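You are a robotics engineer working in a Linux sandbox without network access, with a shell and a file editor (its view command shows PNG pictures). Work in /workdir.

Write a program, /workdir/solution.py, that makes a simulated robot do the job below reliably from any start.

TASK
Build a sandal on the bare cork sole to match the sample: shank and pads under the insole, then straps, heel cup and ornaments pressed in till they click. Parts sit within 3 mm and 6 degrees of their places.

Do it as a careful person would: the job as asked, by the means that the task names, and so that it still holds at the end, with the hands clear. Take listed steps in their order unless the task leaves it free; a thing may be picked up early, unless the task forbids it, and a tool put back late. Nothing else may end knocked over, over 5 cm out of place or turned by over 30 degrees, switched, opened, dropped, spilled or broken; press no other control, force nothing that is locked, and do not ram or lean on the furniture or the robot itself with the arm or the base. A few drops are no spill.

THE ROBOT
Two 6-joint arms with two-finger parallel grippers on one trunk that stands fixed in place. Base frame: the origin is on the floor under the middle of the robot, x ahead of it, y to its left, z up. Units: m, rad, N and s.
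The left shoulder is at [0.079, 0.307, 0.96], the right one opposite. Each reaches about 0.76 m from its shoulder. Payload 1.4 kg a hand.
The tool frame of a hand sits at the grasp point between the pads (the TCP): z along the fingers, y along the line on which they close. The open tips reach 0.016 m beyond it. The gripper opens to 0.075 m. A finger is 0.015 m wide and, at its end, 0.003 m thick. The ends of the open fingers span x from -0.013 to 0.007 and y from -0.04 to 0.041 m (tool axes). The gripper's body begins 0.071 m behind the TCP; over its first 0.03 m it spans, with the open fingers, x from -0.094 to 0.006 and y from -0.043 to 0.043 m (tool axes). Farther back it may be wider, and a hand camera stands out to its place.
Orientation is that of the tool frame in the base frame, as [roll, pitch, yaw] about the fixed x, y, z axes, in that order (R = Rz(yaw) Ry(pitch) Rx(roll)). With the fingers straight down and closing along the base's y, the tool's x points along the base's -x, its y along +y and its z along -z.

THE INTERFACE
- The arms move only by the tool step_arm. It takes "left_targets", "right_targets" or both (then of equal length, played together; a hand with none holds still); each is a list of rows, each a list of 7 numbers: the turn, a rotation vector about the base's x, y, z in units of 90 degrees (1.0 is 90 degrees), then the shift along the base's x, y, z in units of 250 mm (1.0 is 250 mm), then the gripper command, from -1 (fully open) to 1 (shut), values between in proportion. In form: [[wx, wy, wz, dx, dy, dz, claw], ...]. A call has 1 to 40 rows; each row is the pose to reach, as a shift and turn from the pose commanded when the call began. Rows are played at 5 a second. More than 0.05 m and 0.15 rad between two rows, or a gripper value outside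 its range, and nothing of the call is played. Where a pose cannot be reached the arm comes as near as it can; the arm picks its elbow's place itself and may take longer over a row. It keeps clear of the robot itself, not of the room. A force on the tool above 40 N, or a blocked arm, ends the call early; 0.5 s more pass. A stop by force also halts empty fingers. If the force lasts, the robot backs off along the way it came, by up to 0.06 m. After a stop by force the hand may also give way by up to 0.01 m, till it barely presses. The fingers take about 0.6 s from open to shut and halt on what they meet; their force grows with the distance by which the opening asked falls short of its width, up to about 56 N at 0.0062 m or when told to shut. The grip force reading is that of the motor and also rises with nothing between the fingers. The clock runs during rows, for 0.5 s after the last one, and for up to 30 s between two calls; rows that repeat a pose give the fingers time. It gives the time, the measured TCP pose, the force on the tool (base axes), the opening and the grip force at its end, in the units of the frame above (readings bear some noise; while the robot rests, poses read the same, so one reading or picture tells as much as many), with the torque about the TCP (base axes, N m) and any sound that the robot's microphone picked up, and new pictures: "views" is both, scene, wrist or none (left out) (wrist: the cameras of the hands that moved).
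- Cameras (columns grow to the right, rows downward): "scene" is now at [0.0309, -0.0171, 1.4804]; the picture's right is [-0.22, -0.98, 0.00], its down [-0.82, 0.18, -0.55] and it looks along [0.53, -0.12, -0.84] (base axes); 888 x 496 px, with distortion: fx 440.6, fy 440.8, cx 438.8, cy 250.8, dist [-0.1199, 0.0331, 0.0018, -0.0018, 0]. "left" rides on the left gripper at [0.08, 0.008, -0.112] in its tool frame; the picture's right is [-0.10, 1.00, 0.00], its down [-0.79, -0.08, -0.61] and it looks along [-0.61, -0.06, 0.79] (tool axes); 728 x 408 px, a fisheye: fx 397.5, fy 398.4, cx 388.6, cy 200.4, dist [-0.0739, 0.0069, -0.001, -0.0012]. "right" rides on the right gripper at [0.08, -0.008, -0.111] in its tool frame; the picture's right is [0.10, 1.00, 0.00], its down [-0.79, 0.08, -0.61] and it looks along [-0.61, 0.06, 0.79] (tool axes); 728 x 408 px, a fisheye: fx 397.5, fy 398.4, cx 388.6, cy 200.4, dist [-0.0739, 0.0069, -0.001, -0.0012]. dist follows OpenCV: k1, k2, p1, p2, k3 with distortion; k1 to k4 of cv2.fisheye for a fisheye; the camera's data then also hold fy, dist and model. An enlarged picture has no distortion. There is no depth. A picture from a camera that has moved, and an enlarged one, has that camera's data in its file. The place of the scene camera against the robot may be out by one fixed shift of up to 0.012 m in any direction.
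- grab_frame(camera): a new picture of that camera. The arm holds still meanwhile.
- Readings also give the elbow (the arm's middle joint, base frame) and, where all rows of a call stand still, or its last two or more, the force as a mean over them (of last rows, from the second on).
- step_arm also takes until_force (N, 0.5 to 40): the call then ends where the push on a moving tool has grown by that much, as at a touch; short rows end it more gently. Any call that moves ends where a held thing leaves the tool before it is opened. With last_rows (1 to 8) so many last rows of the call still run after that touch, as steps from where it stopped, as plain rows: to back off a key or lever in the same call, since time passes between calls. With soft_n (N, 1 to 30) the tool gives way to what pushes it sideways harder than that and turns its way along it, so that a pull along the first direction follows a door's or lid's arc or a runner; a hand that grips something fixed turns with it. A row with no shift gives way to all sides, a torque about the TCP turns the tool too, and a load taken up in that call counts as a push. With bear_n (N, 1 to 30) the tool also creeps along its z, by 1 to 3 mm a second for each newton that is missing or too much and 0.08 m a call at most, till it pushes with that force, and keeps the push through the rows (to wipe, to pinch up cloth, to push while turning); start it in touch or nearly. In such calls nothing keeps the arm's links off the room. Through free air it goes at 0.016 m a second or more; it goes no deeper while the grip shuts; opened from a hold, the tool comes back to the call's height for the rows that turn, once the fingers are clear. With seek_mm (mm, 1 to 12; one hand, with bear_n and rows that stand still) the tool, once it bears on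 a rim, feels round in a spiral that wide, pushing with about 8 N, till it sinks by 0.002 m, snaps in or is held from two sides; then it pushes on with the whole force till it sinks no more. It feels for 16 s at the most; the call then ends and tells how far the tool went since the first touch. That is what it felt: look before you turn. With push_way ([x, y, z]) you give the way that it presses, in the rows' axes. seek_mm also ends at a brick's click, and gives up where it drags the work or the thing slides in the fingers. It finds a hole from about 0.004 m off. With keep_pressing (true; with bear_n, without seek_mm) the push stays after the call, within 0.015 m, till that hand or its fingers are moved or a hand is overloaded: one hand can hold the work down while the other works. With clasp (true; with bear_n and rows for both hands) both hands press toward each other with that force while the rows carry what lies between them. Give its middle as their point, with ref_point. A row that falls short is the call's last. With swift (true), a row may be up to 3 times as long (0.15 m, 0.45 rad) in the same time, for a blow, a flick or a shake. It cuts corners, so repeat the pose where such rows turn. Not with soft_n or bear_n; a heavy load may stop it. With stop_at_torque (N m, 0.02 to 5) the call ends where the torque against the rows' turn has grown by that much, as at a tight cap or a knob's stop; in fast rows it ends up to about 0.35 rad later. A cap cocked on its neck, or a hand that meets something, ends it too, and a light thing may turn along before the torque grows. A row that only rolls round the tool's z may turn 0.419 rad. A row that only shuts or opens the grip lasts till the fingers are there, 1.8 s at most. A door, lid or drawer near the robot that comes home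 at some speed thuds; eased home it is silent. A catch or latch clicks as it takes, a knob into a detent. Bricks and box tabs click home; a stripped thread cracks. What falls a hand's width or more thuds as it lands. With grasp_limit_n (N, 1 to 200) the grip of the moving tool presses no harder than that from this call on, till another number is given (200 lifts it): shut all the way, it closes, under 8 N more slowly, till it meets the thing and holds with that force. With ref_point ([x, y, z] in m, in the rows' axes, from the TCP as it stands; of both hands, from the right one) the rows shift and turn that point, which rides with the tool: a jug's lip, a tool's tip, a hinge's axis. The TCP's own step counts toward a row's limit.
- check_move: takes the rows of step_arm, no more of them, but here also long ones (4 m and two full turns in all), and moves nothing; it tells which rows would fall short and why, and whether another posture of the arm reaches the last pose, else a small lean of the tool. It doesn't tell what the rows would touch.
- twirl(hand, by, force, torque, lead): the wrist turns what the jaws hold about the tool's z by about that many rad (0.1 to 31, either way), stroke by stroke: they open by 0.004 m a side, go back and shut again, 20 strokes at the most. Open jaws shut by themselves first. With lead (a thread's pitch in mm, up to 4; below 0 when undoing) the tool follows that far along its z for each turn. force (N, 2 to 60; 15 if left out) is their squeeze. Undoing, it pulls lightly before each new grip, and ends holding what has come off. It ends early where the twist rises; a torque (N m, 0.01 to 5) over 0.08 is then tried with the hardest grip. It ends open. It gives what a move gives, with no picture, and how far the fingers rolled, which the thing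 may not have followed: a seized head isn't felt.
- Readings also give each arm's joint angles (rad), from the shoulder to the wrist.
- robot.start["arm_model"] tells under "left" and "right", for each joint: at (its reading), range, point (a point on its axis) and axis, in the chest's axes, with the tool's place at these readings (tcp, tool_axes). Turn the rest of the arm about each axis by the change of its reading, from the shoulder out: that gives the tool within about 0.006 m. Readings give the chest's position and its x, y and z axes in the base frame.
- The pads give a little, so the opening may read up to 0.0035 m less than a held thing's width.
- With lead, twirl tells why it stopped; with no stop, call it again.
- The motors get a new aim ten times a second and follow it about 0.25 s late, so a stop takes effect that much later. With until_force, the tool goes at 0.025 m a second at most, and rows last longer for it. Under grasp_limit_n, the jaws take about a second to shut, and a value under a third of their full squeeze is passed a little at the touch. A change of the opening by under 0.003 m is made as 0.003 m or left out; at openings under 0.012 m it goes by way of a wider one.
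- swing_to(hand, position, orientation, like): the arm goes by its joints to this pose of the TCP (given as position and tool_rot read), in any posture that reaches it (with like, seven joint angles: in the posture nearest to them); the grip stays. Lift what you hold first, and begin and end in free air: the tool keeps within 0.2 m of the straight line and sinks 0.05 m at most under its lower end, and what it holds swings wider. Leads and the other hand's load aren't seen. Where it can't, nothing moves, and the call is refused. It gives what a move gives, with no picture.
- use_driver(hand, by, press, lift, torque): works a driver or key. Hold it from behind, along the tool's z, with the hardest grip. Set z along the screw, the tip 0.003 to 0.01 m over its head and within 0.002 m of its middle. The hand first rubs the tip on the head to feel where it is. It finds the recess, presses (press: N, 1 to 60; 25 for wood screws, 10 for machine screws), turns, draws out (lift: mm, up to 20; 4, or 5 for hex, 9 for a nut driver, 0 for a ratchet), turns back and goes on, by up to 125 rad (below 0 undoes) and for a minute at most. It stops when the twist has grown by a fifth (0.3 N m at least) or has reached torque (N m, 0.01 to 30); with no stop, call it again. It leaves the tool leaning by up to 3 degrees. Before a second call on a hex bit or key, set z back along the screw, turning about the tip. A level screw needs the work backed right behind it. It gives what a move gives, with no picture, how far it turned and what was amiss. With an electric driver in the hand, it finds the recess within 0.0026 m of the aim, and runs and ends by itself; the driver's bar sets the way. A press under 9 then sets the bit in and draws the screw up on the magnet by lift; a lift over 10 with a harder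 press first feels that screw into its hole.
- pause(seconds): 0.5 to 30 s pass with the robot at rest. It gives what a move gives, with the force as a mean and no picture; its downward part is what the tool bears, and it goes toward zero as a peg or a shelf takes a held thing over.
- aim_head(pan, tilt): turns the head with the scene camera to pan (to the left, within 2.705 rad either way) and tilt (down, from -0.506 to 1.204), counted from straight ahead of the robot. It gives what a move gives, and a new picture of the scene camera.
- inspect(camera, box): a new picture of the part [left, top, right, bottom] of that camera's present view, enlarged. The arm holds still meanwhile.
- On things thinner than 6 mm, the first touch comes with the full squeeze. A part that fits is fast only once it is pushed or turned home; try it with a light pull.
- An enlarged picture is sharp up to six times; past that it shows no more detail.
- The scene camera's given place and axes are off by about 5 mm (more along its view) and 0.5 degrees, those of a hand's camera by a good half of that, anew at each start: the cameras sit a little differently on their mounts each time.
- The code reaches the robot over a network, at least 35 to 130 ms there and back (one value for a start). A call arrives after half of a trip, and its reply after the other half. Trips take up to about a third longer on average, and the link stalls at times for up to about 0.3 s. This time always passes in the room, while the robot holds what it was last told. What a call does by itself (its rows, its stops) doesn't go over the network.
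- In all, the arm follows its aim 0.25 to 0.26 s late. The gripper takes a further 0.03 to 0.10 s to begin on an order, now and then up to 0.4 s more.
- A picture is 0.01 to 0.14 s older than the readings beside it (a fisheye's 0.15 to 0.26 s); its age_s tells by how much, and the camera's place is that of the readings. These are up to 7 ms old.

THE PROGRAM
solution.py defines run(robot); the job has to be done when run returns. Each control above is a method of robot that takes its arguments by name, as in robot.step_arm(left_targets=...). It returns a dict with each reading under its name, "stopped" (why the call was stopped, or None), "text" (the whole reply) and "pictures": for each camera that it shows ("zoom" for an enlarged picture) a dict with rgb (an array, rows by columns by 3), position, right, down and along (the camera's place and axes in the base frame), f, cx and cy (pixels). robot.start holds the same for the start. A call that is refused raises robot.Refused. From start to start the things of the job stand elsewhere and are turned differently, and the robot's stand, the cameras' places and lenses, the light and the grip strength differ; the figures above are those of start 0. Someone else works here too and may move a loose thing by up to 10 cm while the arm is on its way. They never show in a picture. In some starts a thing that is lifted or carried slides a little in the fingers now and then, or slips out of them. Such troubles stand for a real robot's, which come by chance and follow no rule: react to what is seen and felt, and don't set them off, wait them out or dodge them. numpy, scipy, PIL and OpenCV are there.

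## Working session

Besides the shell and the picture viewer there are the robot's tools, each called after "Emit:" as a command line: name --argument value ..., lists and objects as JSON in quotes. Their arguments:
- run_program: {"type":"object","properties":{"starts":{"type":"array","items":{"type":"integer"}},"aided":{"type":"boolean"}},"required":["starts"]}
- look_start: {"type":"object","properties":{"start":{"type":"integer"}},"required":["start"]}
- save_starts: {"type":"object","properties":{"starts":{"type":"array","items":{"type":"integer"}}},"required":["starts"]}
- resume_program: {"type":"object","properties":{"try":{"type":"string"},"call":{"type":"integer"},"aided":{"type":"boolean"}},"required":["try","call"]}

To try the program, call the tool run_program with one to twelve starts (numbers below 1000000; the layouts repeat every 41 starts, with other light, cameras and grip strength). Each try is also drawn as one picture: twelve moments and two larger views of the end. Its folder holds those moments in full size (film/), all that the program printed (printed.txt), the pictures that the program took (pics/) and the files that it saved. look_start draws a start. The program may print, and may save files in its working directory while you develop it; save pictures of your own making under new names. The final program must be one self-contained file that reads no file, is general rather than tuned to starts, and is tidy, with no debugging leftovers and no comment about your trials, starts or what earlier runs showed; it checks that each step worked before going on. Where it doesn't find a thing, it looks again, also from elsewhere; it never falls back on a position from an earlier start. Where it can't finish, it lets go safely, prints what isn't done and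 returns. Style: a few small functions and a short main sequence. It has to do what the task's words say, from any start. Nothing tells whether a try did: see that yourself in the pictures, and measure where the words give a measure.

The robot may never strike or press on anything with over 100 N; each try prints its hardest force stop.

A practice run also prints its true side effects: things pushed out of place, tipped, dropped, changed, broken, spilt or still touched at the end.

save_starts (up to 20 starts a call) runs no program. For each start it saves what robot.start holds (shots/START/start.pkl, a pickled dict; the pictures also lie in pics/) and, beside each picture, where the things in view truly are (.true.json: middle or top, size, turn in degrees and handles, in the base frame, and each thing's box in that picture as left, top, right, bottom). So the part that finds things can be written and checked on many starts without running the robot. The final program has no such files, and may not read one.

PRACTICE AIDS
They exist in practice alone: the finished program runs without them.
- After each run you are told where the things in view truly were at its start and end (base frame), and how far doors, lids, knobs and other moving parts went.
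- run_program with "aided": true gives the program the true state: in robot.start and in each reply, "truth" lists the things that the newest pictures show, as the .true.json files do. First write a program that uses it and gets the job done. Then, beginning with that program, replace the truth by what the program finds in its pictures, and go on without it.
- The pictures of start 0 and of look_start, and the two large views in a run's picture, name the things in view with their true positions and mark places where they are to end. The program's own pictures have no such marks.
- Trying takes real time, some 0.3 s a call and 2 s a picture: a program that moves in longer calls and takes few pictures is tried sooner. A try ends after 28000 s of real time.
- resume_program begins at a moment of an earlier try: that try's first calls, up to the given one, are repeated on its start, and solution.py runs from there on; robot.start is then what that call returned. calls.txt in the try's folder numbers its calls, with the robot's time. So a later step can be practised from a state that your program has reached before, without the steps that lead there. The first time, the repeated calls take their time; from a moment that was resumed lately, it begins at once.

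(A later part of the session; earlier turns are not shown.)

```bash
cd /workdir && cat src/50_arm.py src/60_plan.py
```

```text
# ---------------------------------------------------------------- the arms

UPPER_ARM, FOREARM, FOREARM_BEND, WRIST = 0.264, np.hypot(0.245, 0.06), np.arctan2(0.06, 0.245), 0.074
WRIST_TO_TCP = np.array([0.044, 0, 0.1663])
JOINT_LIMITS = np.array([[-1.7, -1.536, 0.035, -1.536, -1.536, -2.059], [1.7, 2.059, 3.054, 1.536, 1.536, 2.059]])
LAGS = np.outer([-1, 1], [5, 15, 10, 8, 8, 6]) * 1e-3
STIFFNESS = np.array([80, 80, 80, 10, 10, 10.0])
TUCKED = np.array([0, -0.55, 2.0, 1.5, 0, 0])
OPEN = 75


class Trouble(Exception):
    """A step did not go as planned."""


class Missing(Trouble):
    """A thing was looked for everywhere in vain."""


MISHAPS = (Trouble, ValueError, IndexError, cv2.error)


class Arm:
    """Joints: base yaw, shoulder, elbow, wrist pitch, wrist yaw and roll."""

    def __init__(self, side):
        self.side, self.outward = side, 1 if side == "left" else -1
        self.base = np.array([0.06, 0.3 * self.outward, 0.96])

    def chain(self, joints):
        """The tool's pose, and a point on each joint's axis, and those axes."""
        yaw, shoulder, elbow, pitch, swing, roll = np.moveaxis(joints, -1, 0)
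        heading, slope = turn(2, yaw), shoulder + elbow - np.pi / 2
        rises = np.stack([0 * yaw, np.pi / 2 - shoulder, FOREARM_BEND - slope, -slope - pitch], -1)[..., None]
        links = (np.cos(rises) * heading[..., None, :, 0] + np.sin(rises) * UP) * [[0.02], [UPPER_ARM], [FOREARM], [WRIST]]
        points = self.base + np.concatenate([0 * links[..., :1, :], links, 0 * links[..., :1, :]], -2).cumsum(-2)
        pitched = heading @ turn(1, slope + pitch)
        R = pitched @ turn(2, swing) @ turn(0, roll) @ turn(1, np.pi / 2)
        axes = np.stack([heading[..., 2], *[heading[..., 1]] * 3, pitched[..., 2], R[..., 2]], -2)
        return pose(R, points[..., 5, :] + R @ WRIST_TO_TCP), points, axes

    def forward(self, joints):
        return self.chain(joints)[0]

    def jacobian(self, joints, point):
        _, points, axes = self.chain(joints)
        return np.c_[np.cross(axes, point - points), axes].T

    def inverse(self, T):
        """Joints for a pose of the tool, and by how much they keep from their limits and the elbow from being straight."""
        R = T[..., :3, :3]
        x, y, z = np.moveaxis(T[..., :3, 3] - R @ WRIST_TO_TCP - self.base, -1, 0)
        yaw = np.arctan2(y, x)
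        M = turn(2, -yaw) @ R @ turn(1, -np.pi / 2)
        down = np.arctan2(-M[..., 2, 0], M[..., 0, 0])
        r, z = np.hypot(x, y) - 0.02 - WRIST * np.cos(down), z + WRIST * np.sin(down)
        d = np.hypot(r, z)
        shoulder = np.arctan2(r, z) - np.arccos(np.clip((UPPER_ARM ** 2 + d ** 2 - FOREARM ** 2) / (2 * UPPER_ARM * d), -1, 1))
        slope = FOREARM_BEND - np.arctan2(z - UPPER_ARM * np.cos(shoulder), r - UPPER_ARM * np.sin(shoulder))
        joints = np.stack([yaw, shoulder, slope - shoulder + np.pi / 2, down - slope,
                           np.arcsin(np.clip(M[..., 1, 0], -1, 1)), np.arctan2(-M[..., 1, 2], M[..., 1, 1])], -1)
        room = np.minimum(joints - JOINT_LIMITS[0], JOINT_LIMITS[1] - joints).min(-1)
        return joints, np.minimum(room, joints[..., 2] - FOREARM_BEND - 0.27)


class Rig:
    """The robot's controls, with the latest readings kept."""

    def __init__(self, robot):
        self.robot, self.readings, self.snaps = robot, dict(robot.start), 0

    def __call__(self, control, **arguments):
        try:
            reply = getattr(self.robot, control)(**arguments)
        except self.robot.Refused as refusal:
            raise Trouble(f"the robot refused: {refusal}") from refusal
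        self.readings.update(reply)
        self.snaps += "snap" in reply.get("heard", "")
        return reply


class Hand(Arm):
    """Moves one arm. Its joints truly stand at their readings plus offsets, which its camera finds."""

    def __init__(self, rig, side):
        super().__init__(side)
        self.rig, self.offsets, self.opening = rig, np.zeros(6), OPEN
        self.aim, self.lags = self.joints, LAGS
        self.held = self.grasp = self.seen = self.range = None
        self.lens = rig.readings["pictures"][side]
        self.mount = inv(self.read_pose) @ Picture(self.lens).T

    def reading(self, name):
        return self.rig.readings[f"{self.side}_{name}"]

    @property
    def width(self):
        return self.reading("width") / MM

    @property
    def read_pose(self):
        return pose(Rotation.from_euler("xyz", self.reading("tool_rot")).as_matrix(), self.reading("position"))

    @property
    def joints(self):
        yaw, shoulder, _, elbow, pitch, swing, roll = self.reading("joint angles")
        rough = np.array([-yaw * self.outward, shoulder, elbow, pitch, (swing - np.pi / 2) * self.outward, -roll * self.outward])
        T, weights = self.forward(rough), np.repeat([7, 0.7], 3)
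        A = self.jacobian(rough, T[:3, 3]) * weights[:, None]
        return rough + self.offsets + np.linalg.solve(A.T @ A + np.eye(6), A.T @ (weights * gap(self.read_pose, T)))

    @property
    def tool(self):
        return self.forward(self.joints)

    @property
    def hold(self):
        """The held part's pose in the tool frame: as it was seen, but at the range from the camera that was felt."""
        ray = middle_of(self.held, self.seen) - self.mount[:3, 3]
        return shift(unit(ray) * self.range - ray) @ self.seen if self.range else self.seen

    def synchronise(self):
        """Makes the commanded pose a known one."""
        T = self.read_pose
        self.rig("swing_to", hand=self.side, position=T[:3, 3].tolist(), orientation=list(self.reading("tool_rot")))
        self.aim = self.inverse(T)[0]

    def play(self, path, **options):
        """Commands these joint positions, one a row; tells whether the call ran to its end."""
        for first in range(0, len(path), 20):
            aims = np.clip(np.array(path[first:first + 20]) - self.offsets, *JOINT_LIMITS)
            start, claw = self.forward(self.aim), 1 - 2 * self.opening / OPEN
            steps = [gap(T, start) for T in self.forward(aims)]
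            rows = [np.r_[d[3:] / (np.pi / 2), d[:3] / 0.25, claw].tolist() for d in steps]
            if stop := self.rig("step_arm", **{f"{self.side}_targets": rows}, **options)["stopped"]:
                self.aim = self.joints - self.offsets
                if "left the tool" in stop:
                    raise Trouble("it slipped out of the fingers")
                return False
            self.aim = aims[-1]
        return True

    def rows_to(self, corners, pace):
        """Joint positions along straight lines from the present aim through these, at most pace metres apart."""
        path = [self.aim + self.offsets]
        for corner in corners:
            line = np.linspace(path[-1], corner, 21)
            steps = np.array([gap(a, b) for a, b in itertools.pairwise(self.forward(line))])
            size = np.maximum(np.linalg.norm(steps[:, :3], axis=1), np.linalg.norm(steps[:, 3:], axis=1) * 0.32).max()
            path += list(np.linspace(path[-1], corner, int(20 * size / pace) + 2)[1:])
        return path[1:]

    def go(self, *corners, pace=0.04, free=True):
        """Moves through these joint positions, aiming past the last for a moment by as much as the joints trail."""
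        sense = np.clip((corners[-1] - (corners[-2] if len(corners) > 1 else self.joints)) / 0.001, -1, 1)
        shares = (1 + np.outer([-1, 1], sense)) / 2
        path = self.rows_to([*corners[:-1], corners[-1] + (shares * self.lags).sum(0)], pace)
        if not self.play(path + path[-1:] * 2 + [corners[-1] + self.lags.mean(0)]):
            raise Trouble("the arm was stopped")
        short = (corners[-1] - self.joints) * np.abs(sense) * free
        self.lags = np.clip(self.lags + (0.3 + 0.4 * shares) * short, LAGS - 0.014, LAGS + 0.014)

    def reach(self, *tools, free=True):
        """Moves the tool through these poses nearby."""
        self.go(*self.inverse(np.array(tools))[0], pace=0.01 if free else 0.004, free=free)

    def grip(self, opening, **options):
        self.opening = opening
        return self.play([self.aim + self.offsets] * 2, **options)

    def push(self, tool, point, force, rows=2):
        """Aims so far past a pose of the tool that it bears with this force on a point."""
        joints = self.inverse(tool)[0]
        aim = joints + self.lags.mean(0) + np.array(force) @ self.jacobian(joints, point)[:3] / STIFFNESS
        self.play(list(np.linspace(self.aim + self.offsets, aim, rows + 1)[1:]) + [aim] * 2)

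    def look(self, points):
        """An enlarged picture that takes in these points, as far as they lie in the clear part of the view."""
        eye = self.tool @ self.mount
        pixels = np.clip(raw_pixels(self.lens, apply(inv(eye), points)), (120, 15), (660, 300))
        low, high = pixels.min(0) - 14, pixels.max(0) + 14
        side = np.clip((high - low).max(), 130, 400)
        corner = np.clip((low + high - side) / 2, 0, np.array(self.lens["rgb"].shape[1::-1]) - side)
        shot = self.rig("inspect", camera=self.side, box=np.r_[corner, corner + side].astype(int).tolist())["pictures"]["zoom"]
        return Picture(shot, eye)


# ---------------------------------------------------------------- planning

LEANS, STANDOFF = range(-50, 51, 10), 0.035
SIGHT_LINE = np.linspace((80, 0, -112), (45, 0, -35), 4) * MM


@functools.lru_cache(maxsize=80)
def hand_balls(opening):
    """Balls (x, y, z, radius) that stand for the gripper, in the tool frame."""
    depths = np.r_[16:-24:-4, -24:-63:-9.5]
    front, back, inner, outer = (np.interp(-depths, -np.array(FINGER_RINGS)[:, 0], v) for v in np.array(FINGER_RINGS).T[1:])
    edges = [(front, outer), (back, np.minimum(outer, inner + 3)), ((front + back) / 2, outer / 2 + 1)]
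    balls = [np.c_[x, side * (opening / 2 + y), depths, (16 - depths) / 20] for x, y in edges for side in (-1, 1)]
    balls.append(np.c_[tips(opening) / MM, np.zeros(4)])
    balls.append([(-92, side * (opening / 2 + y), -54, 2) for side in (-1, 1) for y in (4, 16, 28)])
    balls.append([(x, y, -75, 12) for x in (-88, -44, 0) for y in np.linspace(-1, 1, 5) * max(35, opening / 2 + 15)])
    balls.append([(85, 0, -115, 23), (45, 0, -115, 24), (-44, 0, -115, 38), (-44, 0, -155, 38)])
    return np.concatenate(balls) * MM


class Room:
    """Distances to the things on the table, to the wall, to the furniture beside the table and to the robot's plate."""
    CELL, LAYERS = 0.002, 80

    def __init__(self, table, things):
        self.table, self.corner = table, np.r_[table[0] - 0.04, TABLE_Z]
        heights = np.zeros(((TABLE_SIZE + 0.08) / self.CELL).astype(int))
        for solid, T in things:
            points = (apply(T, solid.skin[0]) - self.corner) / self.CELL
            cells = np.clip(np.rint(points[:, :2]).astype(int), 0, np.array(heights.shape) - 1)
            np.maximum.at(heights, tuple(cells.T), points[:, 2] - 1)
        layers = [np.full(heights.shape, 0.06, np.float32)]
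        for k in range(self.LAYERS):
            across = (cv2.distanceTransform((heights <= k).astype(np.uint8), cv2.DIST_L2, 3) - 0.5) * self.CELL
            layers.append(np.minimum(across, layers[-1] + 0.8 * self.CELL))
        self.field = np.stack(layers[1:], -1)

    def distance(self, points):
        x, y, z = np.moveaxis(points, -1, 0)
        cells = np.clip(np.rint((points - self.corner) / self.CELL).astype(int), 0, np.array(self.field.shape) - 1)
        things = self.field[tuple(np.moveaxis(cells, -1, 0))] + np.maximum(z - TABLE_Z - self.LAYERS * self.CELL, 0)
        inside = np.minimum(y - self.table[0, 1], self.table[1, 1] - y)
        beside = np.minimum(np.max([inside + 0.06, z - 0.975, 0.13 - x], 0), np.max([inside + 0.12, z - 1.25, 0.23 - x], 0))
        plate = np.hypot(np.maximum(x - 0.16, 0), np.maximum(np.abs(z - 0.84) - 0.045, 0)) - 0.002
        return np.min([things, beside, self.table[1, 0] - x, plate], 0)

    def clearance(self, arm, joints, balls):
        """Least distance of an arm from everything, and its least height over the table."""
        T, points, axes = arm.chain(joints)
        links = np.stack([points[:, 2], points[:, 2:4].mean(1), points[:, 3], points[:, 4] + 0.04 * axes[:, 4],
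                          points[:, 4] - 0.04 * axes[:, 4]], 1)
        centres = np.concatenate([apply(T, balls[:, :3]), links], 1).astype(np.float32)
        radii = np.r_[balls[:, 3], 0.055, 0.05, 0.05, 0.04, 0.04]
        return (self.distance(centres) - radii).min(1), (centres[..., 2] - radii).min(1) - TABLE_Z


class Grasp:
    """A way to hold a part: the tool's pose in the part's frame, and the width between the fingers (mm)."""

    def __init__(self, name, flip, centre, axis, lean, ahead=-UP, spare=5, floor=None, wall=False, pinch=None, cost=0.0,
                 final=True):
        self.cost, self.final, self.width = cost, final, np.inf
        for _ in range(4 if wall else 1):
            y = unit(np.array(axis, float))
            z = Rotation.from_rotvec(y * np.radians(lean)).apply(unit(ahead - y * (y @ ahead)))
            R = np.c_[np.cross(y, z) * flip, y * flip, z]
            self.T = pose(R, (np.array(centre) - 13 * z) * MM)
            if floor is not None:
                self.T[2, 3] += floor * MM - apply(self.T, tips(0))[:, 2].min()
            held = self.between(name, 20 if wall else 80)
            if len(held) < 12:
                return
            if wall:
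                normal = R @ np.linalg.svd(held - held.mean(0), full_matrices=False)[2][2]
                axis = normal * np.sign(normal @ y)
        low, high = held[:, 1].min(), held[:, 1].max()
        if pinch is not None:
            off = abs(apply(self.T, held[held[:, 1] > high - 0.3] * MM)[:, 1].mean() / MM - pinch)
            if off > 2:
                return
        self.T, self.away = self.T @ shift(0, (low + high) / 2 * MM, 0), unit(-z - 2 * ahead) @ R
        if held[:, 2].min() > -50 and (high - low < 8.5 or not wall):
            self.width, self.opening = high - low, round(min(OPEN, high - low + 2 * spare))

    def entries(self, askew):
        """Poses of the tool in which to shut the fingers: a thin part turns into line when it is pinched askew."""
        angles = np.array([-0.42, -0.21, 0.21, 0.42]) * min(1, 10 / self.width)
        turns = np.r_[turn(0, angles), turn(2, angles)] if askew else np.eye(3)[None]
        return self.T @ shift(0, 0, 0.013) @ pose(turns) @ shift(0, 0, -0.013)

    def between(self, name, reach):
        """Points of the part (mm, tool frame) that lie in the fingers' way."""
        x, y, z = points = apply(inv(self.T), SOLIDS[name].skin[0]).T / MM
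        rings = np.array(FINGER_RINGS)
        back, outer = (np.interp(-z, -rings[:, 0], rings[:, k]) for k in (2, 4))
        return points.T[(z < 17) & (x < 7.5) & (x > np.minimum(back, -7.5)) & (np.abs(y) < reach / 2 + outer)]


def strap_grasps(name):
    """From above by the edges; by the wall while it lies on an edge; and by a leg, aslant, to stand it up."""
    (line, normals), edge = arch_of(name), SLOTS[name][3] / 2 + 3
    yield from (dict(centre=(0, 0, line[:, 1].max() - 5), axis=(0, 1, 0), lean=lean, spare=4) for lean in LEANS)
    legs = [(0, z, slant) for z in (11, 13, 17, 24, 32) for slant in (43, 47, 51, 53) if z < 0.5 * line[:, 1].max()]
    walls = [(i, line[i, 1], slant) for i in np.linspace(1, len(line) // 2, 5).astype(int) for slant in (-30, -15, 0, 15, 30)]
    for (i, z, slant), side in itertools.product(legs + walls, (1, -1)):
        yield dict(centre=(line[i, 0], side * (edge - (edge / 2 - 3 if slant > 30 else 9)), z), lean=side * slant, wall=True,
                   axis=(normals[i, 0], 0, normals[i, 1]), ahead=np.array([0, -side, 0]), spare=6, final=False)


def cup_grasps():
    """Across both sides, where a press bears on all tabs alike; across the front, to stand it up; or by the rim."""
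    for y, lean in itertools.product((11, 14, 17, 20), LEANS):
        yield dict(centre=(0, y, 38), axis=(1, 0, 0), lean=lean, pinch=CUP_MIDDLE)
    for lean in (*range(-45, 46, 15), -60, -75, -90, -105, -120):
        yield dict(centre=(0, 35, 24), axis=(1, 0, 0), lean=lean, final=False)
    wall = curve(mirrored(CUP_WALL), 29)
    for i, lean in itertools.product((2, 5, 8, 11, 14, 17, 20, 23, 26), range(-75, 76, 15)):
        yield dict(centre=wall[i] - 8 * UP, axis=(*normals_of(wall)[i], 0), lean=lean, spare=4, wall=True, cost=2,
                   final=7 < i < 21)


def plain_grasps(name):
    """Square to the part's sides; or askew, where there is no other way to reach it."""
    centre, floor, axes = {
        "shank": ((0, 0, 0), 1.5, (0,)), "heel pad": ((0, 0, 0), 3.3, (0,)), "forefoot pad": ((0, 0, 0), 3.3, (90, 0, 35, -35)),
        "insole": ((-2, -18, 0), -3.5, (1.7,)), "buckle": ((0, 0, 0), 3.2, (90, 0, 65, -65))}.get(name, ((0, 0, 0), 6.8, (0,)))
    for (rank, yaw), lean in itertools.product(enumerate(axes), range(0, 56, 5) if name in ROUND else (-57, *LEANS, 57)):
        yield dict(centre=centre, axis=turn(2, np.radians(yaw))[:, 0], lean=lean, floor=floor, cost=1.5 * rank, final=rank < 2)
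    if name == "shank":
        for y, slope, lean in itertools.product((-27, 27), (-30, -20, -10, 10, 20, 30), (-25, 0, 25)):
            yield dict(centre=(0, y, 1), axis=turn(1, np.radians(slope))[:, 0], lean=lean, cost=abs(slope) / 10, final=False)
    elif name == "insole":
        yield from (dict(centre=centre, axis=(1, 0.03, 0), lean=lean, floor=0.8, cost=2 + abs(lean) / 5) for lean in range(-20, 21, 5))
        for slope, lean in itertools.product((-12, -6, 6, 12), (-20, 0, 20)):
            yield dict(centre=(-2, -18, -abs(slope) / 2), axis=(1, 0.03, np.radians(slope)), lean=lean, cost=3, final=False)
    elif name in CARRIERS and name in ROUND:
        yield from (dict(centre=(0, 0, 8), axis=(1, 0, 0), lean=lean, cost=0.5, final=False) for lean in range(-180, 180, 15))


@functools.cache
def grasps_of(name):
    ways = strap_grasps(name) if name in ARCHES else cup_grasps() if name == "heel cup" else plain_grasps(name)
    grasps = [Grasp(name, flip, **way) for way in ways for flip in (1, -1)]
    return [grasp for grasp in grasps if grasp.width < OPEN - 4]


def posture_costs(arm, room, tools, opening):
    """Cost of bringing the tool to each of these poses; infinite where that cannot be done."""
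    costs, can = np.full(len(tools), np.inf), np.flatnonzero(tools[:, 2, 2] < -0.5)
    joints, play = arm.inverse(tools[can])
    can, joints, play = (v[play > 0.06] for v in (can, joints, play))
    hover, hover_play = arm.inverse(backed(tools[can], STANDOFF + 0.005))
    play = np.min([play, hover_play, arm.inverse(raised(tools[can], 0.02))[1]], 0)
    can, joints, hover, play = (v[play > 0.04] for v in (can, joints, hover, play))
    if len(can):
        free, height = room.clearance(arm, joints, hand_balls(opening))
        free = np.minimum(free, room.clearance(arm, hover, hand_balls(opening)[-4:])[0])
        cramped = 0.006 / np.maximum(free, 2e-4) - 5000 * np.minimum(free, 0) + 0.001 / np.maximum(height, 1e-4)
        strained = 4 * (1 + tools[can, 2, 2]) + 0.08 / play + np.interp(joints[:, 2], (0.5, 0.9, 1.25), (6, 1, 0))
        blinkered = 3 * np.clip(1 - room.distance(apply(tools[can], SIGHT_LINE)).min(1) / 0.035, 0, 1)
        costs[can] = np.where((free > -0.004) & (height > 0.0005), cramped + strained + blinkered, np.inf)
    return costs


def drop_of(name, grip, opening):
    """The lift that keeps the fingers off the table when they put down a flat part that they reach under."""
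    return shift(0, 0, 0 if name in UPPERS else max(0, 0.0015 - apply(grip, tips(opening))[:, 2].min()))


def grasp_costs(arms, room, name, poses, dropped=False):
    """Costs by arm, grasp and pose of the part."""
    lifts = [drop_of(name, g.T, g.opening) if dropped and name == "shank" else np.eye(4) for g in grasps_of(name)]
    return np.array([[g.cost + posture_costs(arm, room, lift @ poses @ g.T, g.opening) for g, lift in zip(grasps_of(name), lifts)]
                     for arm in arms])


def free_places(name, room):
    """Resting poses on free spots of the table, for a part to be put down and taken anew."""
    (x0, y0), (x1, y1) = room.table
    spots = np.array([(x, y, TABLE_Z) for x in np.arange(max(x0 + 0.06, 0.26), min(x1 - 0.07, 0.58), 0.01)
                      for y in np.arange(max(y0 + 0.12, -0.5), min(y1 - 0.12, 0.5), 0.01)])
    free = room.distance(spots) - min(SOLIDS[name].radius, 0.042)
    merit, chosen = np.where(free > 0.008, np.minimum(free, 0.04), 0), []
    while merit.max() > 0 and len(chosen) < 36:
        chosen.append(spots[merit.argmax()])
        merit[np.linalg.norm(spots - chosen[-1], axis=1) < 0.055] = 0
    tilts = (6, 90) if name in ARCHES else (0, 90) if name in UPPERS else (0,)
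    poses = [lying(name, tilt, x, y, yaw) for x, y, _ in chosen for tilt in tilts for yaw in yaws_of(name, tilt, 20)]
    poses = np.reshape(poses, (-1, 4, 4))
    points = apply(poses, few(SOLIDS[name].skin[0]))
    return poses[(room.distance(points).min(1) > 0.008) & ((points[..., :2] > room.table[0]) & (points[..., :2] < room.table[1])).all((1, 2))]


class Plan:
    """What the rest of a part's way to its seat costs, by arm and grasp, directly or by way of stops on the table."""

    def __init__(self, arms, name, seat_pose, room):
        self.arms, self.name, self.room, self.twins = arms, name, room, twins_of(name)
        self.stops = self.onward = None
        self.seats = shift(0, 0, 0.012 if name in INLAYS else 0.005) @ seat_pose @ self.twins
        self.ahead = 2 * grasp_costs(arms, room, name, self.seats).min(2)
        self.ahead[:, [not grasp.final for grasp in grasps_of(name)]] = np.inf

    def consider_stops(self):
        """Works out in which poses the part can be put down, and the cost from each onward."""
        if self.stops is None:
            places, twins = free_places(self.name, self.room), self.twins[::max(1, len(self.twins) // 12)]
            self.stops = (places[:, None] @ twins).reshape(-1, 4, 4)
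            costs = grasp_costs(self.arms, self.room, self.name, self.stops, dropped=True)
            for _ in range(3):
                onward = (costs + self.ahead[..., None]).min((0, 1)).reshape(-1, len(twins)).min(1)
                self.onward = 6 + np.repeat(onward, len(twins))
                self.ahead = np.minimum(self.ahead, (costs + self.onward).min(2, initial=np.inf))

    def options(self, T, room, habit, askew):
        """The best of the ways to take the part at T: its whole cost, its own share of that, arm, grasp and tool pose."""
        grasps, rest = grasps_of(self.name), T if perched(self.name, T) else settled(self.name, T)
        tools = np.array([(rest @ self.twins[:, None] @ grasp.entries(askew)).reshape(-1, 4, 4) for grasp in grasps])
        openings = [min(OPEN, grasp.opening + 8 * askew) for grasp in grasps]
        own = np.array([[grasp.cost + 4 * askew + posture_costs(arm, room, *way) for grasp, *way in zip(grasps, tools, openings)]
                        for arm in self.arms])
        if (own + self.ahead[..., None]).min() > 10.5:
            self.consider_stops()
        tools = T @ inv(rest) @ tools
        away = [np.abs(arm.inverse(backed(tools, STANDOFF))[0] - arm.joints).max(-1) for arm in self.arms]
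        costs = own + self.ahead[..., None] + habit * np.minimum(away, 0.6)
        a, g, k = np.unravel_index(costs.argmin(), costs.shape)
        grasp = copy.copy(grasps[g])
        grasp.opening = openings[g]
        return costs[a, g, k], own[a, g, k], self.arms[a], grasp, tools[g, k]

    def choose(self, T, room, habit):
        """The best arm and grasp for the part at T, and the tool's pose for that. Habit favours the present posture."""
        best = self.options(T, room, habit, False)
        if best[1] > 12 or np.isinf(best[0]):
            best = min(best, self.options(T, room, habit, True), key=lambda option: option[0])
        if np.isinf(best[0]):
            raise Trouble(f"no hand can get at the {self.name}")
        return best[2:]

    def goal(self, arm, grip, opening, final):
        """Where to take the part, given the tool's pose in its frame, and whether that is the seat."""
        direct = 2 * posture_costs(arm, self.room, self.seats @ grip, opening) + (0 if final else np.inf)
        if direct.min() > 9:
            self.consider_stops()
            poses = drop_of(self.name, grip, opening) @ self.stops
            away = np.abs(arm.inverse(poses @ grip)[0] - arm.joints).max(-1)
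            costs = posture_costs(arm, self.room, poses @ grip, opening) + self.onward + 0.3 * away
            if costs.min(initial=np.inf) < direct.min():
                return poses[costs.argmin()], False
        if np.isinf(direct.min()):
            raise Trouble(f"there is no place for the {self.name}")
        return self.seats[direct.argmin()], True


def route(hand, goal, room, load=None):
    """Corners of a short, clear way to these joint positions. A load (points in the tool frame) stays over the table."""
    def lifts(joints):
        raised = [hand.inverse(shift(0, 0, h) @ hand.forward(joints)) for h in (0.03, 0.06, 0.1, 0.15)]
        return [joints] + [u for u, play in raised if play > 0.04]

    def drawn_in(joints, part):
        return joints + part * (TUCKED - joints) * [0, 1, 1, 1, 1, 0]

    start, best = hand.joints, (np.inf, None)
    balls = hand_balls(round(max(hand.width, hand.opening)))
    balls = balls if load is None else np.r_[balls, np.c_[load, np.zeros(len(load))]]
    for a, b, part in itertools.product(lifts(start), lifts(goal), (0, 0.25, 0.55, 1)):
        corners = np.array([start, a, drawn_in(a, part), drawn_in(b, part), b, goal])
        run = np.r_[0, np.cumsum(np.abs(np.diff(corners, axis=0)) @ [0.4, 0.4, 0.3, 0.2, 0.2, 0.08])]
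        if run[-1] < best[0]:
            at = np.linspace(0, run[-1], int(run[-1] / 0.015) + 2)
            path = np.stack([np.interp(at, run, joint) for joint in corners.T], 1)
            free = np.min(room.clearance(hand, path, balls), 0)
            cost = run[-1] + (np.maximum(0.025 - free, 0) ** 2).sum() * 1500 + 10 * (free < min(0.002, free[0], free[-1]) - 0.001).sum()
            if load is not None:
                cost += 2 * np.maximum(room.table[0] + 0.04 - hand.forward(path)[:, :2, 3], 0).sum()
            best = min(best, (cost, [c for c, step in zip(corners[1:], np.diff(run)) if step > 1e-6] or [goal]), key=lambda b: b[0])
    if best[0] > 20:
        raise Trouble("there is no clear way")
    return best[1]


def viewpoints(hand, room, point, near, far, height):
    """Joint positions, at least so high over the table, at which the hand's camera sees this point above the fingers."""
    middle, spread = np.array([0, 0.4, 1.5, 0.7, 0, 0]), np.array([1.4, 0.8, 1.0, 0.75, 0.6, 1.8])
    joints = middle + spread * np.random.default_rng(0).uniform(-1, 1, (120000, 6))
    local = apply(inv(hand.forward(joints) @ hand.mount), np.array([point]))[:, 0]
    distance = np.linalg.norm(local, axis=1)
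    joints = joints[(unit(local) @ unit(np.array([0, -0.17, 1])) > 0.993) & (distance > near) & (distance < far)]
    free, above = room.clearance(hand, joints, hand_balls(OPEN))
    tools = hand.forward(joints)
    return joints[(free > 0.04) & (above > height) & (tools[:, 2, 2] < -0.6) & ((tools @ hand.mount)[:, 2, 2] < -0.6)]
```

```bash
cd /workdir && cat src/70_bench.py src/80_work.py
```

```text
# ---------------------------------------------------------------- the bench

class Bench:
    """The hands, and what is known of where things are."""

    def __init__(self, robot):
        self.rig = Rig(robot)
        self.hands = [Hand(self.rig, side) for side in ("left", "right")]
        self.table, self.poses, self.built = None, {}, ()
        self.correction = np.eye(4)

    def solid(self, name):
        return sandal(self.built) if name == "sole" else SOLIDS[name]

    def things(self, *without):
        return [(self.solid(name), T) for name, T in self.poses.items() if name not in without]

    def room(self, *without):
        sunk = {name: shift(0, 0, -0.002 if name in ("block", "rest", "stand") else 0) @ T for name, T in self.poses.items()}
        return Room(self.table, [(self.solid(name), T) for name, T in sunk.items() if name not in without])

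    def in_view(self, hand, *without):
        """What the hand's camera may see besides these things."""
        near = [(solid, T) for solid, T in self.things(*without) if np.linalg.norm(T[:3, 3] - hand.tool[:3, 3]) < 0.35]
        held = [(SOLIDS[hand.held], hand.tool @ hand.hold)] if hand.held and hand.held not in without else []
        return near + held + [(fingers(round(hand.width, 1)), hand.tool)]

    def park(self, hand):
        goal = TUCKED + [1.1 * hand.outward, 0, 0, 0, 0, 0]
        if np.abs(hand.joints - goal).max() > 0.1:
            hand.go(*(route(hand, goal, self.room()) if self.poses else [np.r_[hand.joints[0], goal[1:]], goal]))

    def travel(self, hand, goal):
        """Takes a hand to these joint positions, with the other out of the way."""
        self.park(self.hands[hand is self.hands[0]])
        load = apply(hand.hold, few(SOLIDS[hand.held].skin[0])) if hand.held else None
        hand.go(*route(hand, goal, self.room(), load))


def overview(bench):
    """The table as seen from straight above, put together from enlarged pictures of the head's camera."""
    for hand in bench.hands:
        bench.park(hand)
    lens = bench.rig("aim_head", pan=0.0, tilt=1.0)["pictures"]["scene"]
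    shots = []
    for xs, ys in itertools.product(((0.12, 0.34), (0.33, 0.57), (0.56, 0.9)), ((-0.72, -0.23), (-0.24, 0.24), (0.23, 0.72))):
        corners = np.array(list(itertools.product(xs, ys, [TABLE_Z])))
        pixels = np.clip(raw_pixels(lens, apply(inv(Picture(lens).T), corners)), 0, lens["rgb"].shape[1::-1])
        box = np.r_[pixels.min(0), pixels.max(0)].astype(int).tolist()
        shots.append(bench.rig("inspect", camera="scene", box=box)["pictures"]["zoom"])
    return top_view(shots)


def loose(bench):
    return [name for name in SEATS if name not in bench.built]


def note(bench, found):
    """Takes down the poses of things that were found, and of the supports that some of them lie on."""
    for name, T in found.items():
        if perched(name, T):
            bench.poses[name] = T
            continue
        bench.poses[name] = T = settled(name, T)
        if name in SUPPORTS and T[2, 3] > TABLE_Z + 0.006 and name != "buckle":
            bench.poses.setdefault(SUPPORTS[name][0], raised(T, -SUPPORTS[name][1]))


def wanted(bench):
    """The solids of all things that should be on the table."""
    held = [hand.held for hand in bench.hands]
    return {name: bench.solid(name) for name in ("sole", "sample", "stand", "sign", *loose(bench)) if name not in held}


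def survey(bench):
    """Finds what the head's camera shows; what has not moved keeps the place that is known for it."""
    view = overview(bench)
    if bench.table is None:
        bench.table = find_table(view)
    back = inv(bench.correction)
    found = Finder(view, bench.table + back[:2, 3]).search(wanted(bench), {name: back @ T for name, T in bench.poses.items()})
    for name, T in found.items():
        T = settled(name, bench.correction @ T)
        if name not in bench.poses or unseated(name, T, bench.poses[name]) > 0.015:
            note(bench, {name: T})


def scan(bench, spot):
    """Looks down on a spot with a hand's camera for things that are missing, also on top of others."""
    room = bench.room()
    ways = [(unit(spot - (hand.forward(joints) @ hand.mount)[:3, 3])[2], hand, joints)
            for hand in bench.hands for joints in viewpoints(hand, room, spot, 0.25, 0.33, 0.12)]
    if ways:
        _, hand, joints = min(ways, key=lambda way: way[0])
        hand.opening = OPEN
        bench.travel(hand, joints)
        picture = hand.look(spot + level(oblong(0.3, 0.3), 0))
        review(bench, hand, picture, list(bench.poses), 0.025)
        missing = {name: solid for name, solid in wanted(bench).items() if name not in bench.poses}
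        found = Finder(picture, bench.table, bench.in_view(hand)).search(missing, {})
        trace("scan", spot * 100, {n: (middle_of(n, T) * 1e3).round() for n, T in found.items()})
        note(bench, found)


def fit_mount(hand, views):
    """Corrects the place of the hand's camera by where it shows the fingers: views are pictures with their openings."""
    T, info = np.eye(4), belief(np.eye(4), hand.mount, [0.002] * 3 + [0.005] * 3)
    for reach in (30, 20, 12, 8, 5, 3, 3):
        H, g = info.copy(), info @ gap(np.eye(4), T)
        for picture, width in views:
            picture = picture.placed(hand.mount)
            outline = Outline(picture, fingers(round(width, 1)), T)
            J, (offset, power) = slopes(picture, outline, T), outline.measure(picture, reach)
            w = np.clip(power / 0.6, 0, 1) ** 2 * ~outline.plain * (outline.points[:, 2] > -0.025) * min(1, outline.spacing / 12)
            w /= ((1 + (offset / (0.5 * reach)) ** 2) * 0.25 * reach) ** 2
            H, g = H + J.T @ (w[:, None] * J), g + J.T @ (w * offset)
        T = nudged(T, np.linalg.solve(H, g))
    hand.mount = inv(T) @ hand.mount


def fit_offsets(bench, sightings, guess):
    """Joint offsets and the sole's pose that agree with all sightings: hand, joint readings, sole in the camera's frame."""
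    def sole(x):
        return shift(*x[12:14], 0) @ guess @ pose(turn(2, x[14]))

    def errors(x):
        offsets = dict(zip(bench.hands, x[:12].reshape(2, 6)))
        gaps = [gap(hand.forward(joints + offsets[hand]) @ hand.mount @ seen, sole(x)) for hand, joints, seen in sightings]
        return np.r_[np.ravel(gaps / np.array([0.001, 0.001, 0.001, 0.005, 0.005, 0.003])), x / np.repeat([0.03, 0.008, 0.02], [12, 2, 1])]

    x = least_squares(errors, np.zeros(15), loss="soft_l1", f_scale=2).x
    bench.hands[0].offsets, bench.hands[1].offsets = x[:12].reshape(2, 6)
    bench.poses["sole"] = sole(x)
    return errors(x)


def calibrate(bench):
    """Each hand looks at the sole and its own fingers from several sides, to learn where it truly is."""
    guess, sightings = bench.poses["sole"], []
    top = guess @ shift(0, 0, TOP * MM)
    for hand in bench.hands:
        spots = viewpoints(hand, bench.room(), top[:3, 3], 0.2, 0.34, 0.09)
        apart, views = hand.forward(spots)[:, 2, 3].copy(), []
        for opening in (75, 20, 60, 35, 50, 75):
            hand.opening, goal = opening, spots[apart.argmax()]
            apart = np.minimum(apart if views else np.inf, np.linalg.norm((spots - goal) * [1.5, 1, 1, 1, 1, 0.5], axis=1))
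            bench.travel(hand, goal)
            points = np.r_[apply(bench.poses["sole"], SOLIDS["sole"].points), apply(hand.tool, fingers(opening).points)]
            picture, T = hand.look(points), bench.poses["sole"]
            others = bench.in_view(hand, "sole")
            start = swung(picture, bench.solid("sole"), T, 0.05, others[-1:])
            fit = Fit([(picture, others[-1:])], bench.solid("sole"), T, belief(T, picture.T, [0.02] * 3 + [0.06] * 3),
                      (30, 24, 16, 12, 8, 5, 3, 3), start, 900)
            views.append((picture, hand.width))
            trace("calibration", hand, picture, bench.solid("sole"), fit, T, others[-1:])
            if fit.quality > 0.5:
                sightings.append((hand, hand.joints - hand.offsets, inv(picture.T) @ fit.T))
                fit_offsets(bench, sightings, guess)
        fit_mount(hand, views)
        if sum(seen[0] is hand for seen in sightings) < 3:
            raise Trouble("a hand's camera does not make out the sole")
    trace("residuals", fit_offsets(bench, sightings, guess)[:-15].reshape(-1, 6).std(0))
    moved_by = shift(bench.poses["sole"][:3, 3] - guess[:3, 3])
    bench.poses.update({name: moved_by @ T for name, T in bench.poses.items() if name != "sole"})
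    bench.table, bench.correction = bench.table + moved_by[:2, 3], moved_by @ bench.correction


def trace(*what):
    pass


def reaches(picture, T, first):
    """Ever shorter distances (pixels) over which to look for edges near a pose, from so many millimetres down."""
    return np.maximum(np.geomspace(first, 0.5, 5) * MM * picture.scale(T[:3, 3]), 3)


def best_fit(fits, enough=0.85):
    """The first of these fits that is good enough, or else the best; a later one has to be clearly better."""
    best = None
    for fit in fits:
        best = fit if best is None or fit.quality > best.quality + 0.05 else best
        if best.quality > enough:
            break
    return best


def refit(bench, hand, picture, name, reach, upset=False):
    """Fits a thing that lies within reach (metres) of its known place to a hand's picture; it may also have been upset."""
    solid, known, others = bench.solid(name), bench.poses[name], bench.in_view(hand, name)
    middle, eye, aloft = middle_of(name, known), picture.T[:3, 3], perched(name, known)
    height = 0.005 if aloft else 0.002
    weights = np.array([reach, reach, 2 * height]) ** -2

    def fits(T, ranges):
        ray = middle_of(name, swung(picture, solid, T, reach, others[-1:])) - eye
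        ray *= (weights * ray) @ (middle_of(name, T) - eye) / ((weights * ray) @ ray)
        roll = 0.15 if aloft else 0.1 if name == "heel cup" or name in CARRIERS and T[2, 2] < 0.95 else 0.012
        prior = belief(T, shift(middle), [0.01, 0.01, height, roll, roll, 0.1])
        for far in ranges:
            start = shift(eye + far * ray - middle_of(name, T)) @ T
            yield Fit([(picture, others)], solid, T, prior, reaches(picture, T, 3.5), start)

    fit = best_fit(fits(known, (1, 0.96, 1.04)))
    if upset and fit.quality < 0.75 and (aloft or name in CARRIERS):
        floor = apply(known, solid.points)[:, 2].min() - TABLE_Z
        poses = [lying(name, tilt, *middle[:2], yaw, floor) for tilt in TILTS[name] for yaw in yaws_of(name, tilt, 20)] \
            if name in CARRIERS else []
        poses += [shift(middle) @ pose(prop) @ shift(-middle) @ known for prop in PROPS[1:] if aloft]
        fit = max(fit, *(next(fits(T, (1,))) for T in poses), key=lambda f: f.quality + 0.1 * (f is fit))
    trace(name, hand, picture, solid, fit, known, others)
    return fit


def review(bench, hand, picture, names, reach):
    """Corrects the places of those of these things that a hand's picture shows."""
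    for name in names:
        middle = middle_of(name, bench.poses[name])
        if name not in ("block", "rest") and picture.shows(middle) and np.linalg.norm(middle - picture.T[:3, 3]) < 0.38:
            fit = refit(bench, hand, picture, name, reach)
            if fit.quality > 0.65 and fit.seen > 100:
                note(bench, {name: fit.T})


def watch(bench, hand, name, reach, wide=False):
    """Looks at a loose part and notes where it is; a wide look notes its neighbours too."""
    points = apply(bench.poses[name], SOLIDS[name].points)
    margin = (0.09 if wide else reach) * np.array([[1, 0, 0], [-1, 0, 0], [0, 1, 0], [0, -1, 0]])
    picture = hand.look((few(points)[:, None] + margin).reshape(-1, 3))
    fit = refit(bench, hand, picture, name, reach, upset=True)
    if fit.quality < 0.55:
        raise Trouble(f"the {name} is not where it was")
    bench.poses[name] = fit.T
    if wide:
        review(bench, hand, picture, [other for other in bench.poses if other != name], reach)


# ---------------------------------------------------------------- taking and putting down

SQUEEZE = {"insole": 20, "heel pad": 20, "forefoot pad": 20}


def approach(bench, name, plan):
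    """Brings a hand close to the part and sees exactly where that lies. Gives the hand, the grasp and the tool's pose."""
    last = None
    for habit in (1, 4, 20, 40, 80, 80):
        hand, grasp, tool = plan.choose(bench.poses[name], bench.room(name), habit)
        off = gap(backed(tool, STANDOFF), hand.tool)
        if hand is last and np.linalg.norm(off[:3]) < 0.006 and np.linalg.norm(off[3:]) < 0.06:
            return hand, grasp, tool
        hand.opening = grasp.opening if hand is last else max(grasp.opening, 60)
        hovers, play = hand.inverse(np.array([backed(tool, by) for by in (STANDOFF, 0.05, 0.07, 0.09)]))
        clear = (play > 0.03) & (bench.room().clearance(hand, hovers, hand_balls(hand.opening))[0] > 0.01)
        bench.travel(hand, hovers[0 if hand is last else np.flatnonzero(clear).max(initial=0)])
        watch(bench, hand, name, 0.008 if hand is last else 0.025, wide=hand is not last)
        last = hand
    raise Trouble(f"the hand does not get to the {name}")


def held_points(hand):
    return apply(hand.tool @ hand.hold, few(SOLIDS[hand.held].points))


def check_hold(bench, hand, picture=None, spread=(0.001, 0.0003, 0.001, 0.01, 0.03, 0.01)):
    """Measures how the part sits between the fingers, where it may have slid."""
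    name, tool, picture = hand.held, hand.tool, picture or hand.look(held_points(hand))
    T, others, pads = tool @ hand.seen, bench.in_view(hand, hand.held), tool @ shift(0, 0, 0.012)

    def fits():
        slack = belief(T, pads, (0.004, 0.0005, 0.004, 0.04, 0.15, 0.04))
        rough = (Fit([(picture, others)], SOLIDS[name], T, slack, reaches(picture, tool, 5),
                     swung(picture, SOLIDS[name], T, reach, others[-1:])).T for reach in (0.002, 0.012))
        for guess in itertools.chain([T], rough):
            yield Fit([(picture, others)], CLOSE_UP[name], guess, belief(guess, pads, spread), reaches(picture, tool, 2), count=800)

    fit = best_fit(fits())
    trace("hold " + name, hand, picture, CLOSE_UP[name], fit, T, others)
    if fit.quality < 0.5:
        raise Trouble(f"the {name} is not held as it should be")
    if np.linalg.norm(middle_of(name, fit.T) - middle_of(name, T)) > 1.5 * MM:
        hand.range = None
    hand.seen = inv(tool) @ fit.T


def pick(bench, name, plan):
    hand, grasp, tool = approach(bench, name, plan)
    hand.opening = grasp.opening
    hand.reach(backed(tool, 0.02), tool)
    for _ in range(3):
        off = gap(tool, hand.tool)
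        trace("at grasp", off * 1000)
        if abs(off[2]) < 1.1 * MM and np.linalg.norm(off[:3]) < 2.5 * MM:
            break
        hand.reach(tool)
    hand.grip(0, grasp_limit_n=SQUEEZE.get(name, 30))
    hand.held, hand.grasp, hand.range = name, grasp, None
    hand.seen = shift((inv(hand.tool) @ tool)[:3, 3] * [1, 0, 1]) @ inv(grasp.T)
    trace("gripped", name, hand.width, grasp.width, hand.reading("finger_force"))
    place = bench.poses.pop(name)
    hand.reach(raised(tool, 0.025))
    try:
        check_hold(bench, hand, spread=(0.001, 0.0005, 0.001, 0.04, 0.04, 0.04))
    except Trouble:
        hand.reach(raised(tool, 0.002), free=False)
        let_go(hand)
        bench.poses[name] = place
        raise
    return hand


def let_go(hand):
    """Opens the fingers and draws them back; gives the pose at which the part was left."""
    T, tool = hand.tool @ hand.hold, hand.tool
    hand.push(tool, T[:3, 3], 0 * UP, 1)
    hand.grip(max(hand.grasp.opening, 13))
    hand.held = None
    hand.reach(tool @ shift(0.008 * hand.grasp.away), tool @ shift(0.025 * hand.grasp.away))
    return T


def put_down(bench, hand, goal):
    name = hand.held
    bench.travel(hand, hand.inverse(raised(goal, 0.02) @ inv(hand.hold))[0])
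    with contextlib.suppress(Trouble):
        check_hold(bench, hand)
    hand.reach(raised(goal, 0.005) @ inv(hand.hold), raised(goal, -0.003) @ inv(hand.hold), free=False)
    trace("put down", gap(hand.tool @ hand.hold, goal) * 1000)
    bench.poses[name] = settled(name, let_go(hand))
```

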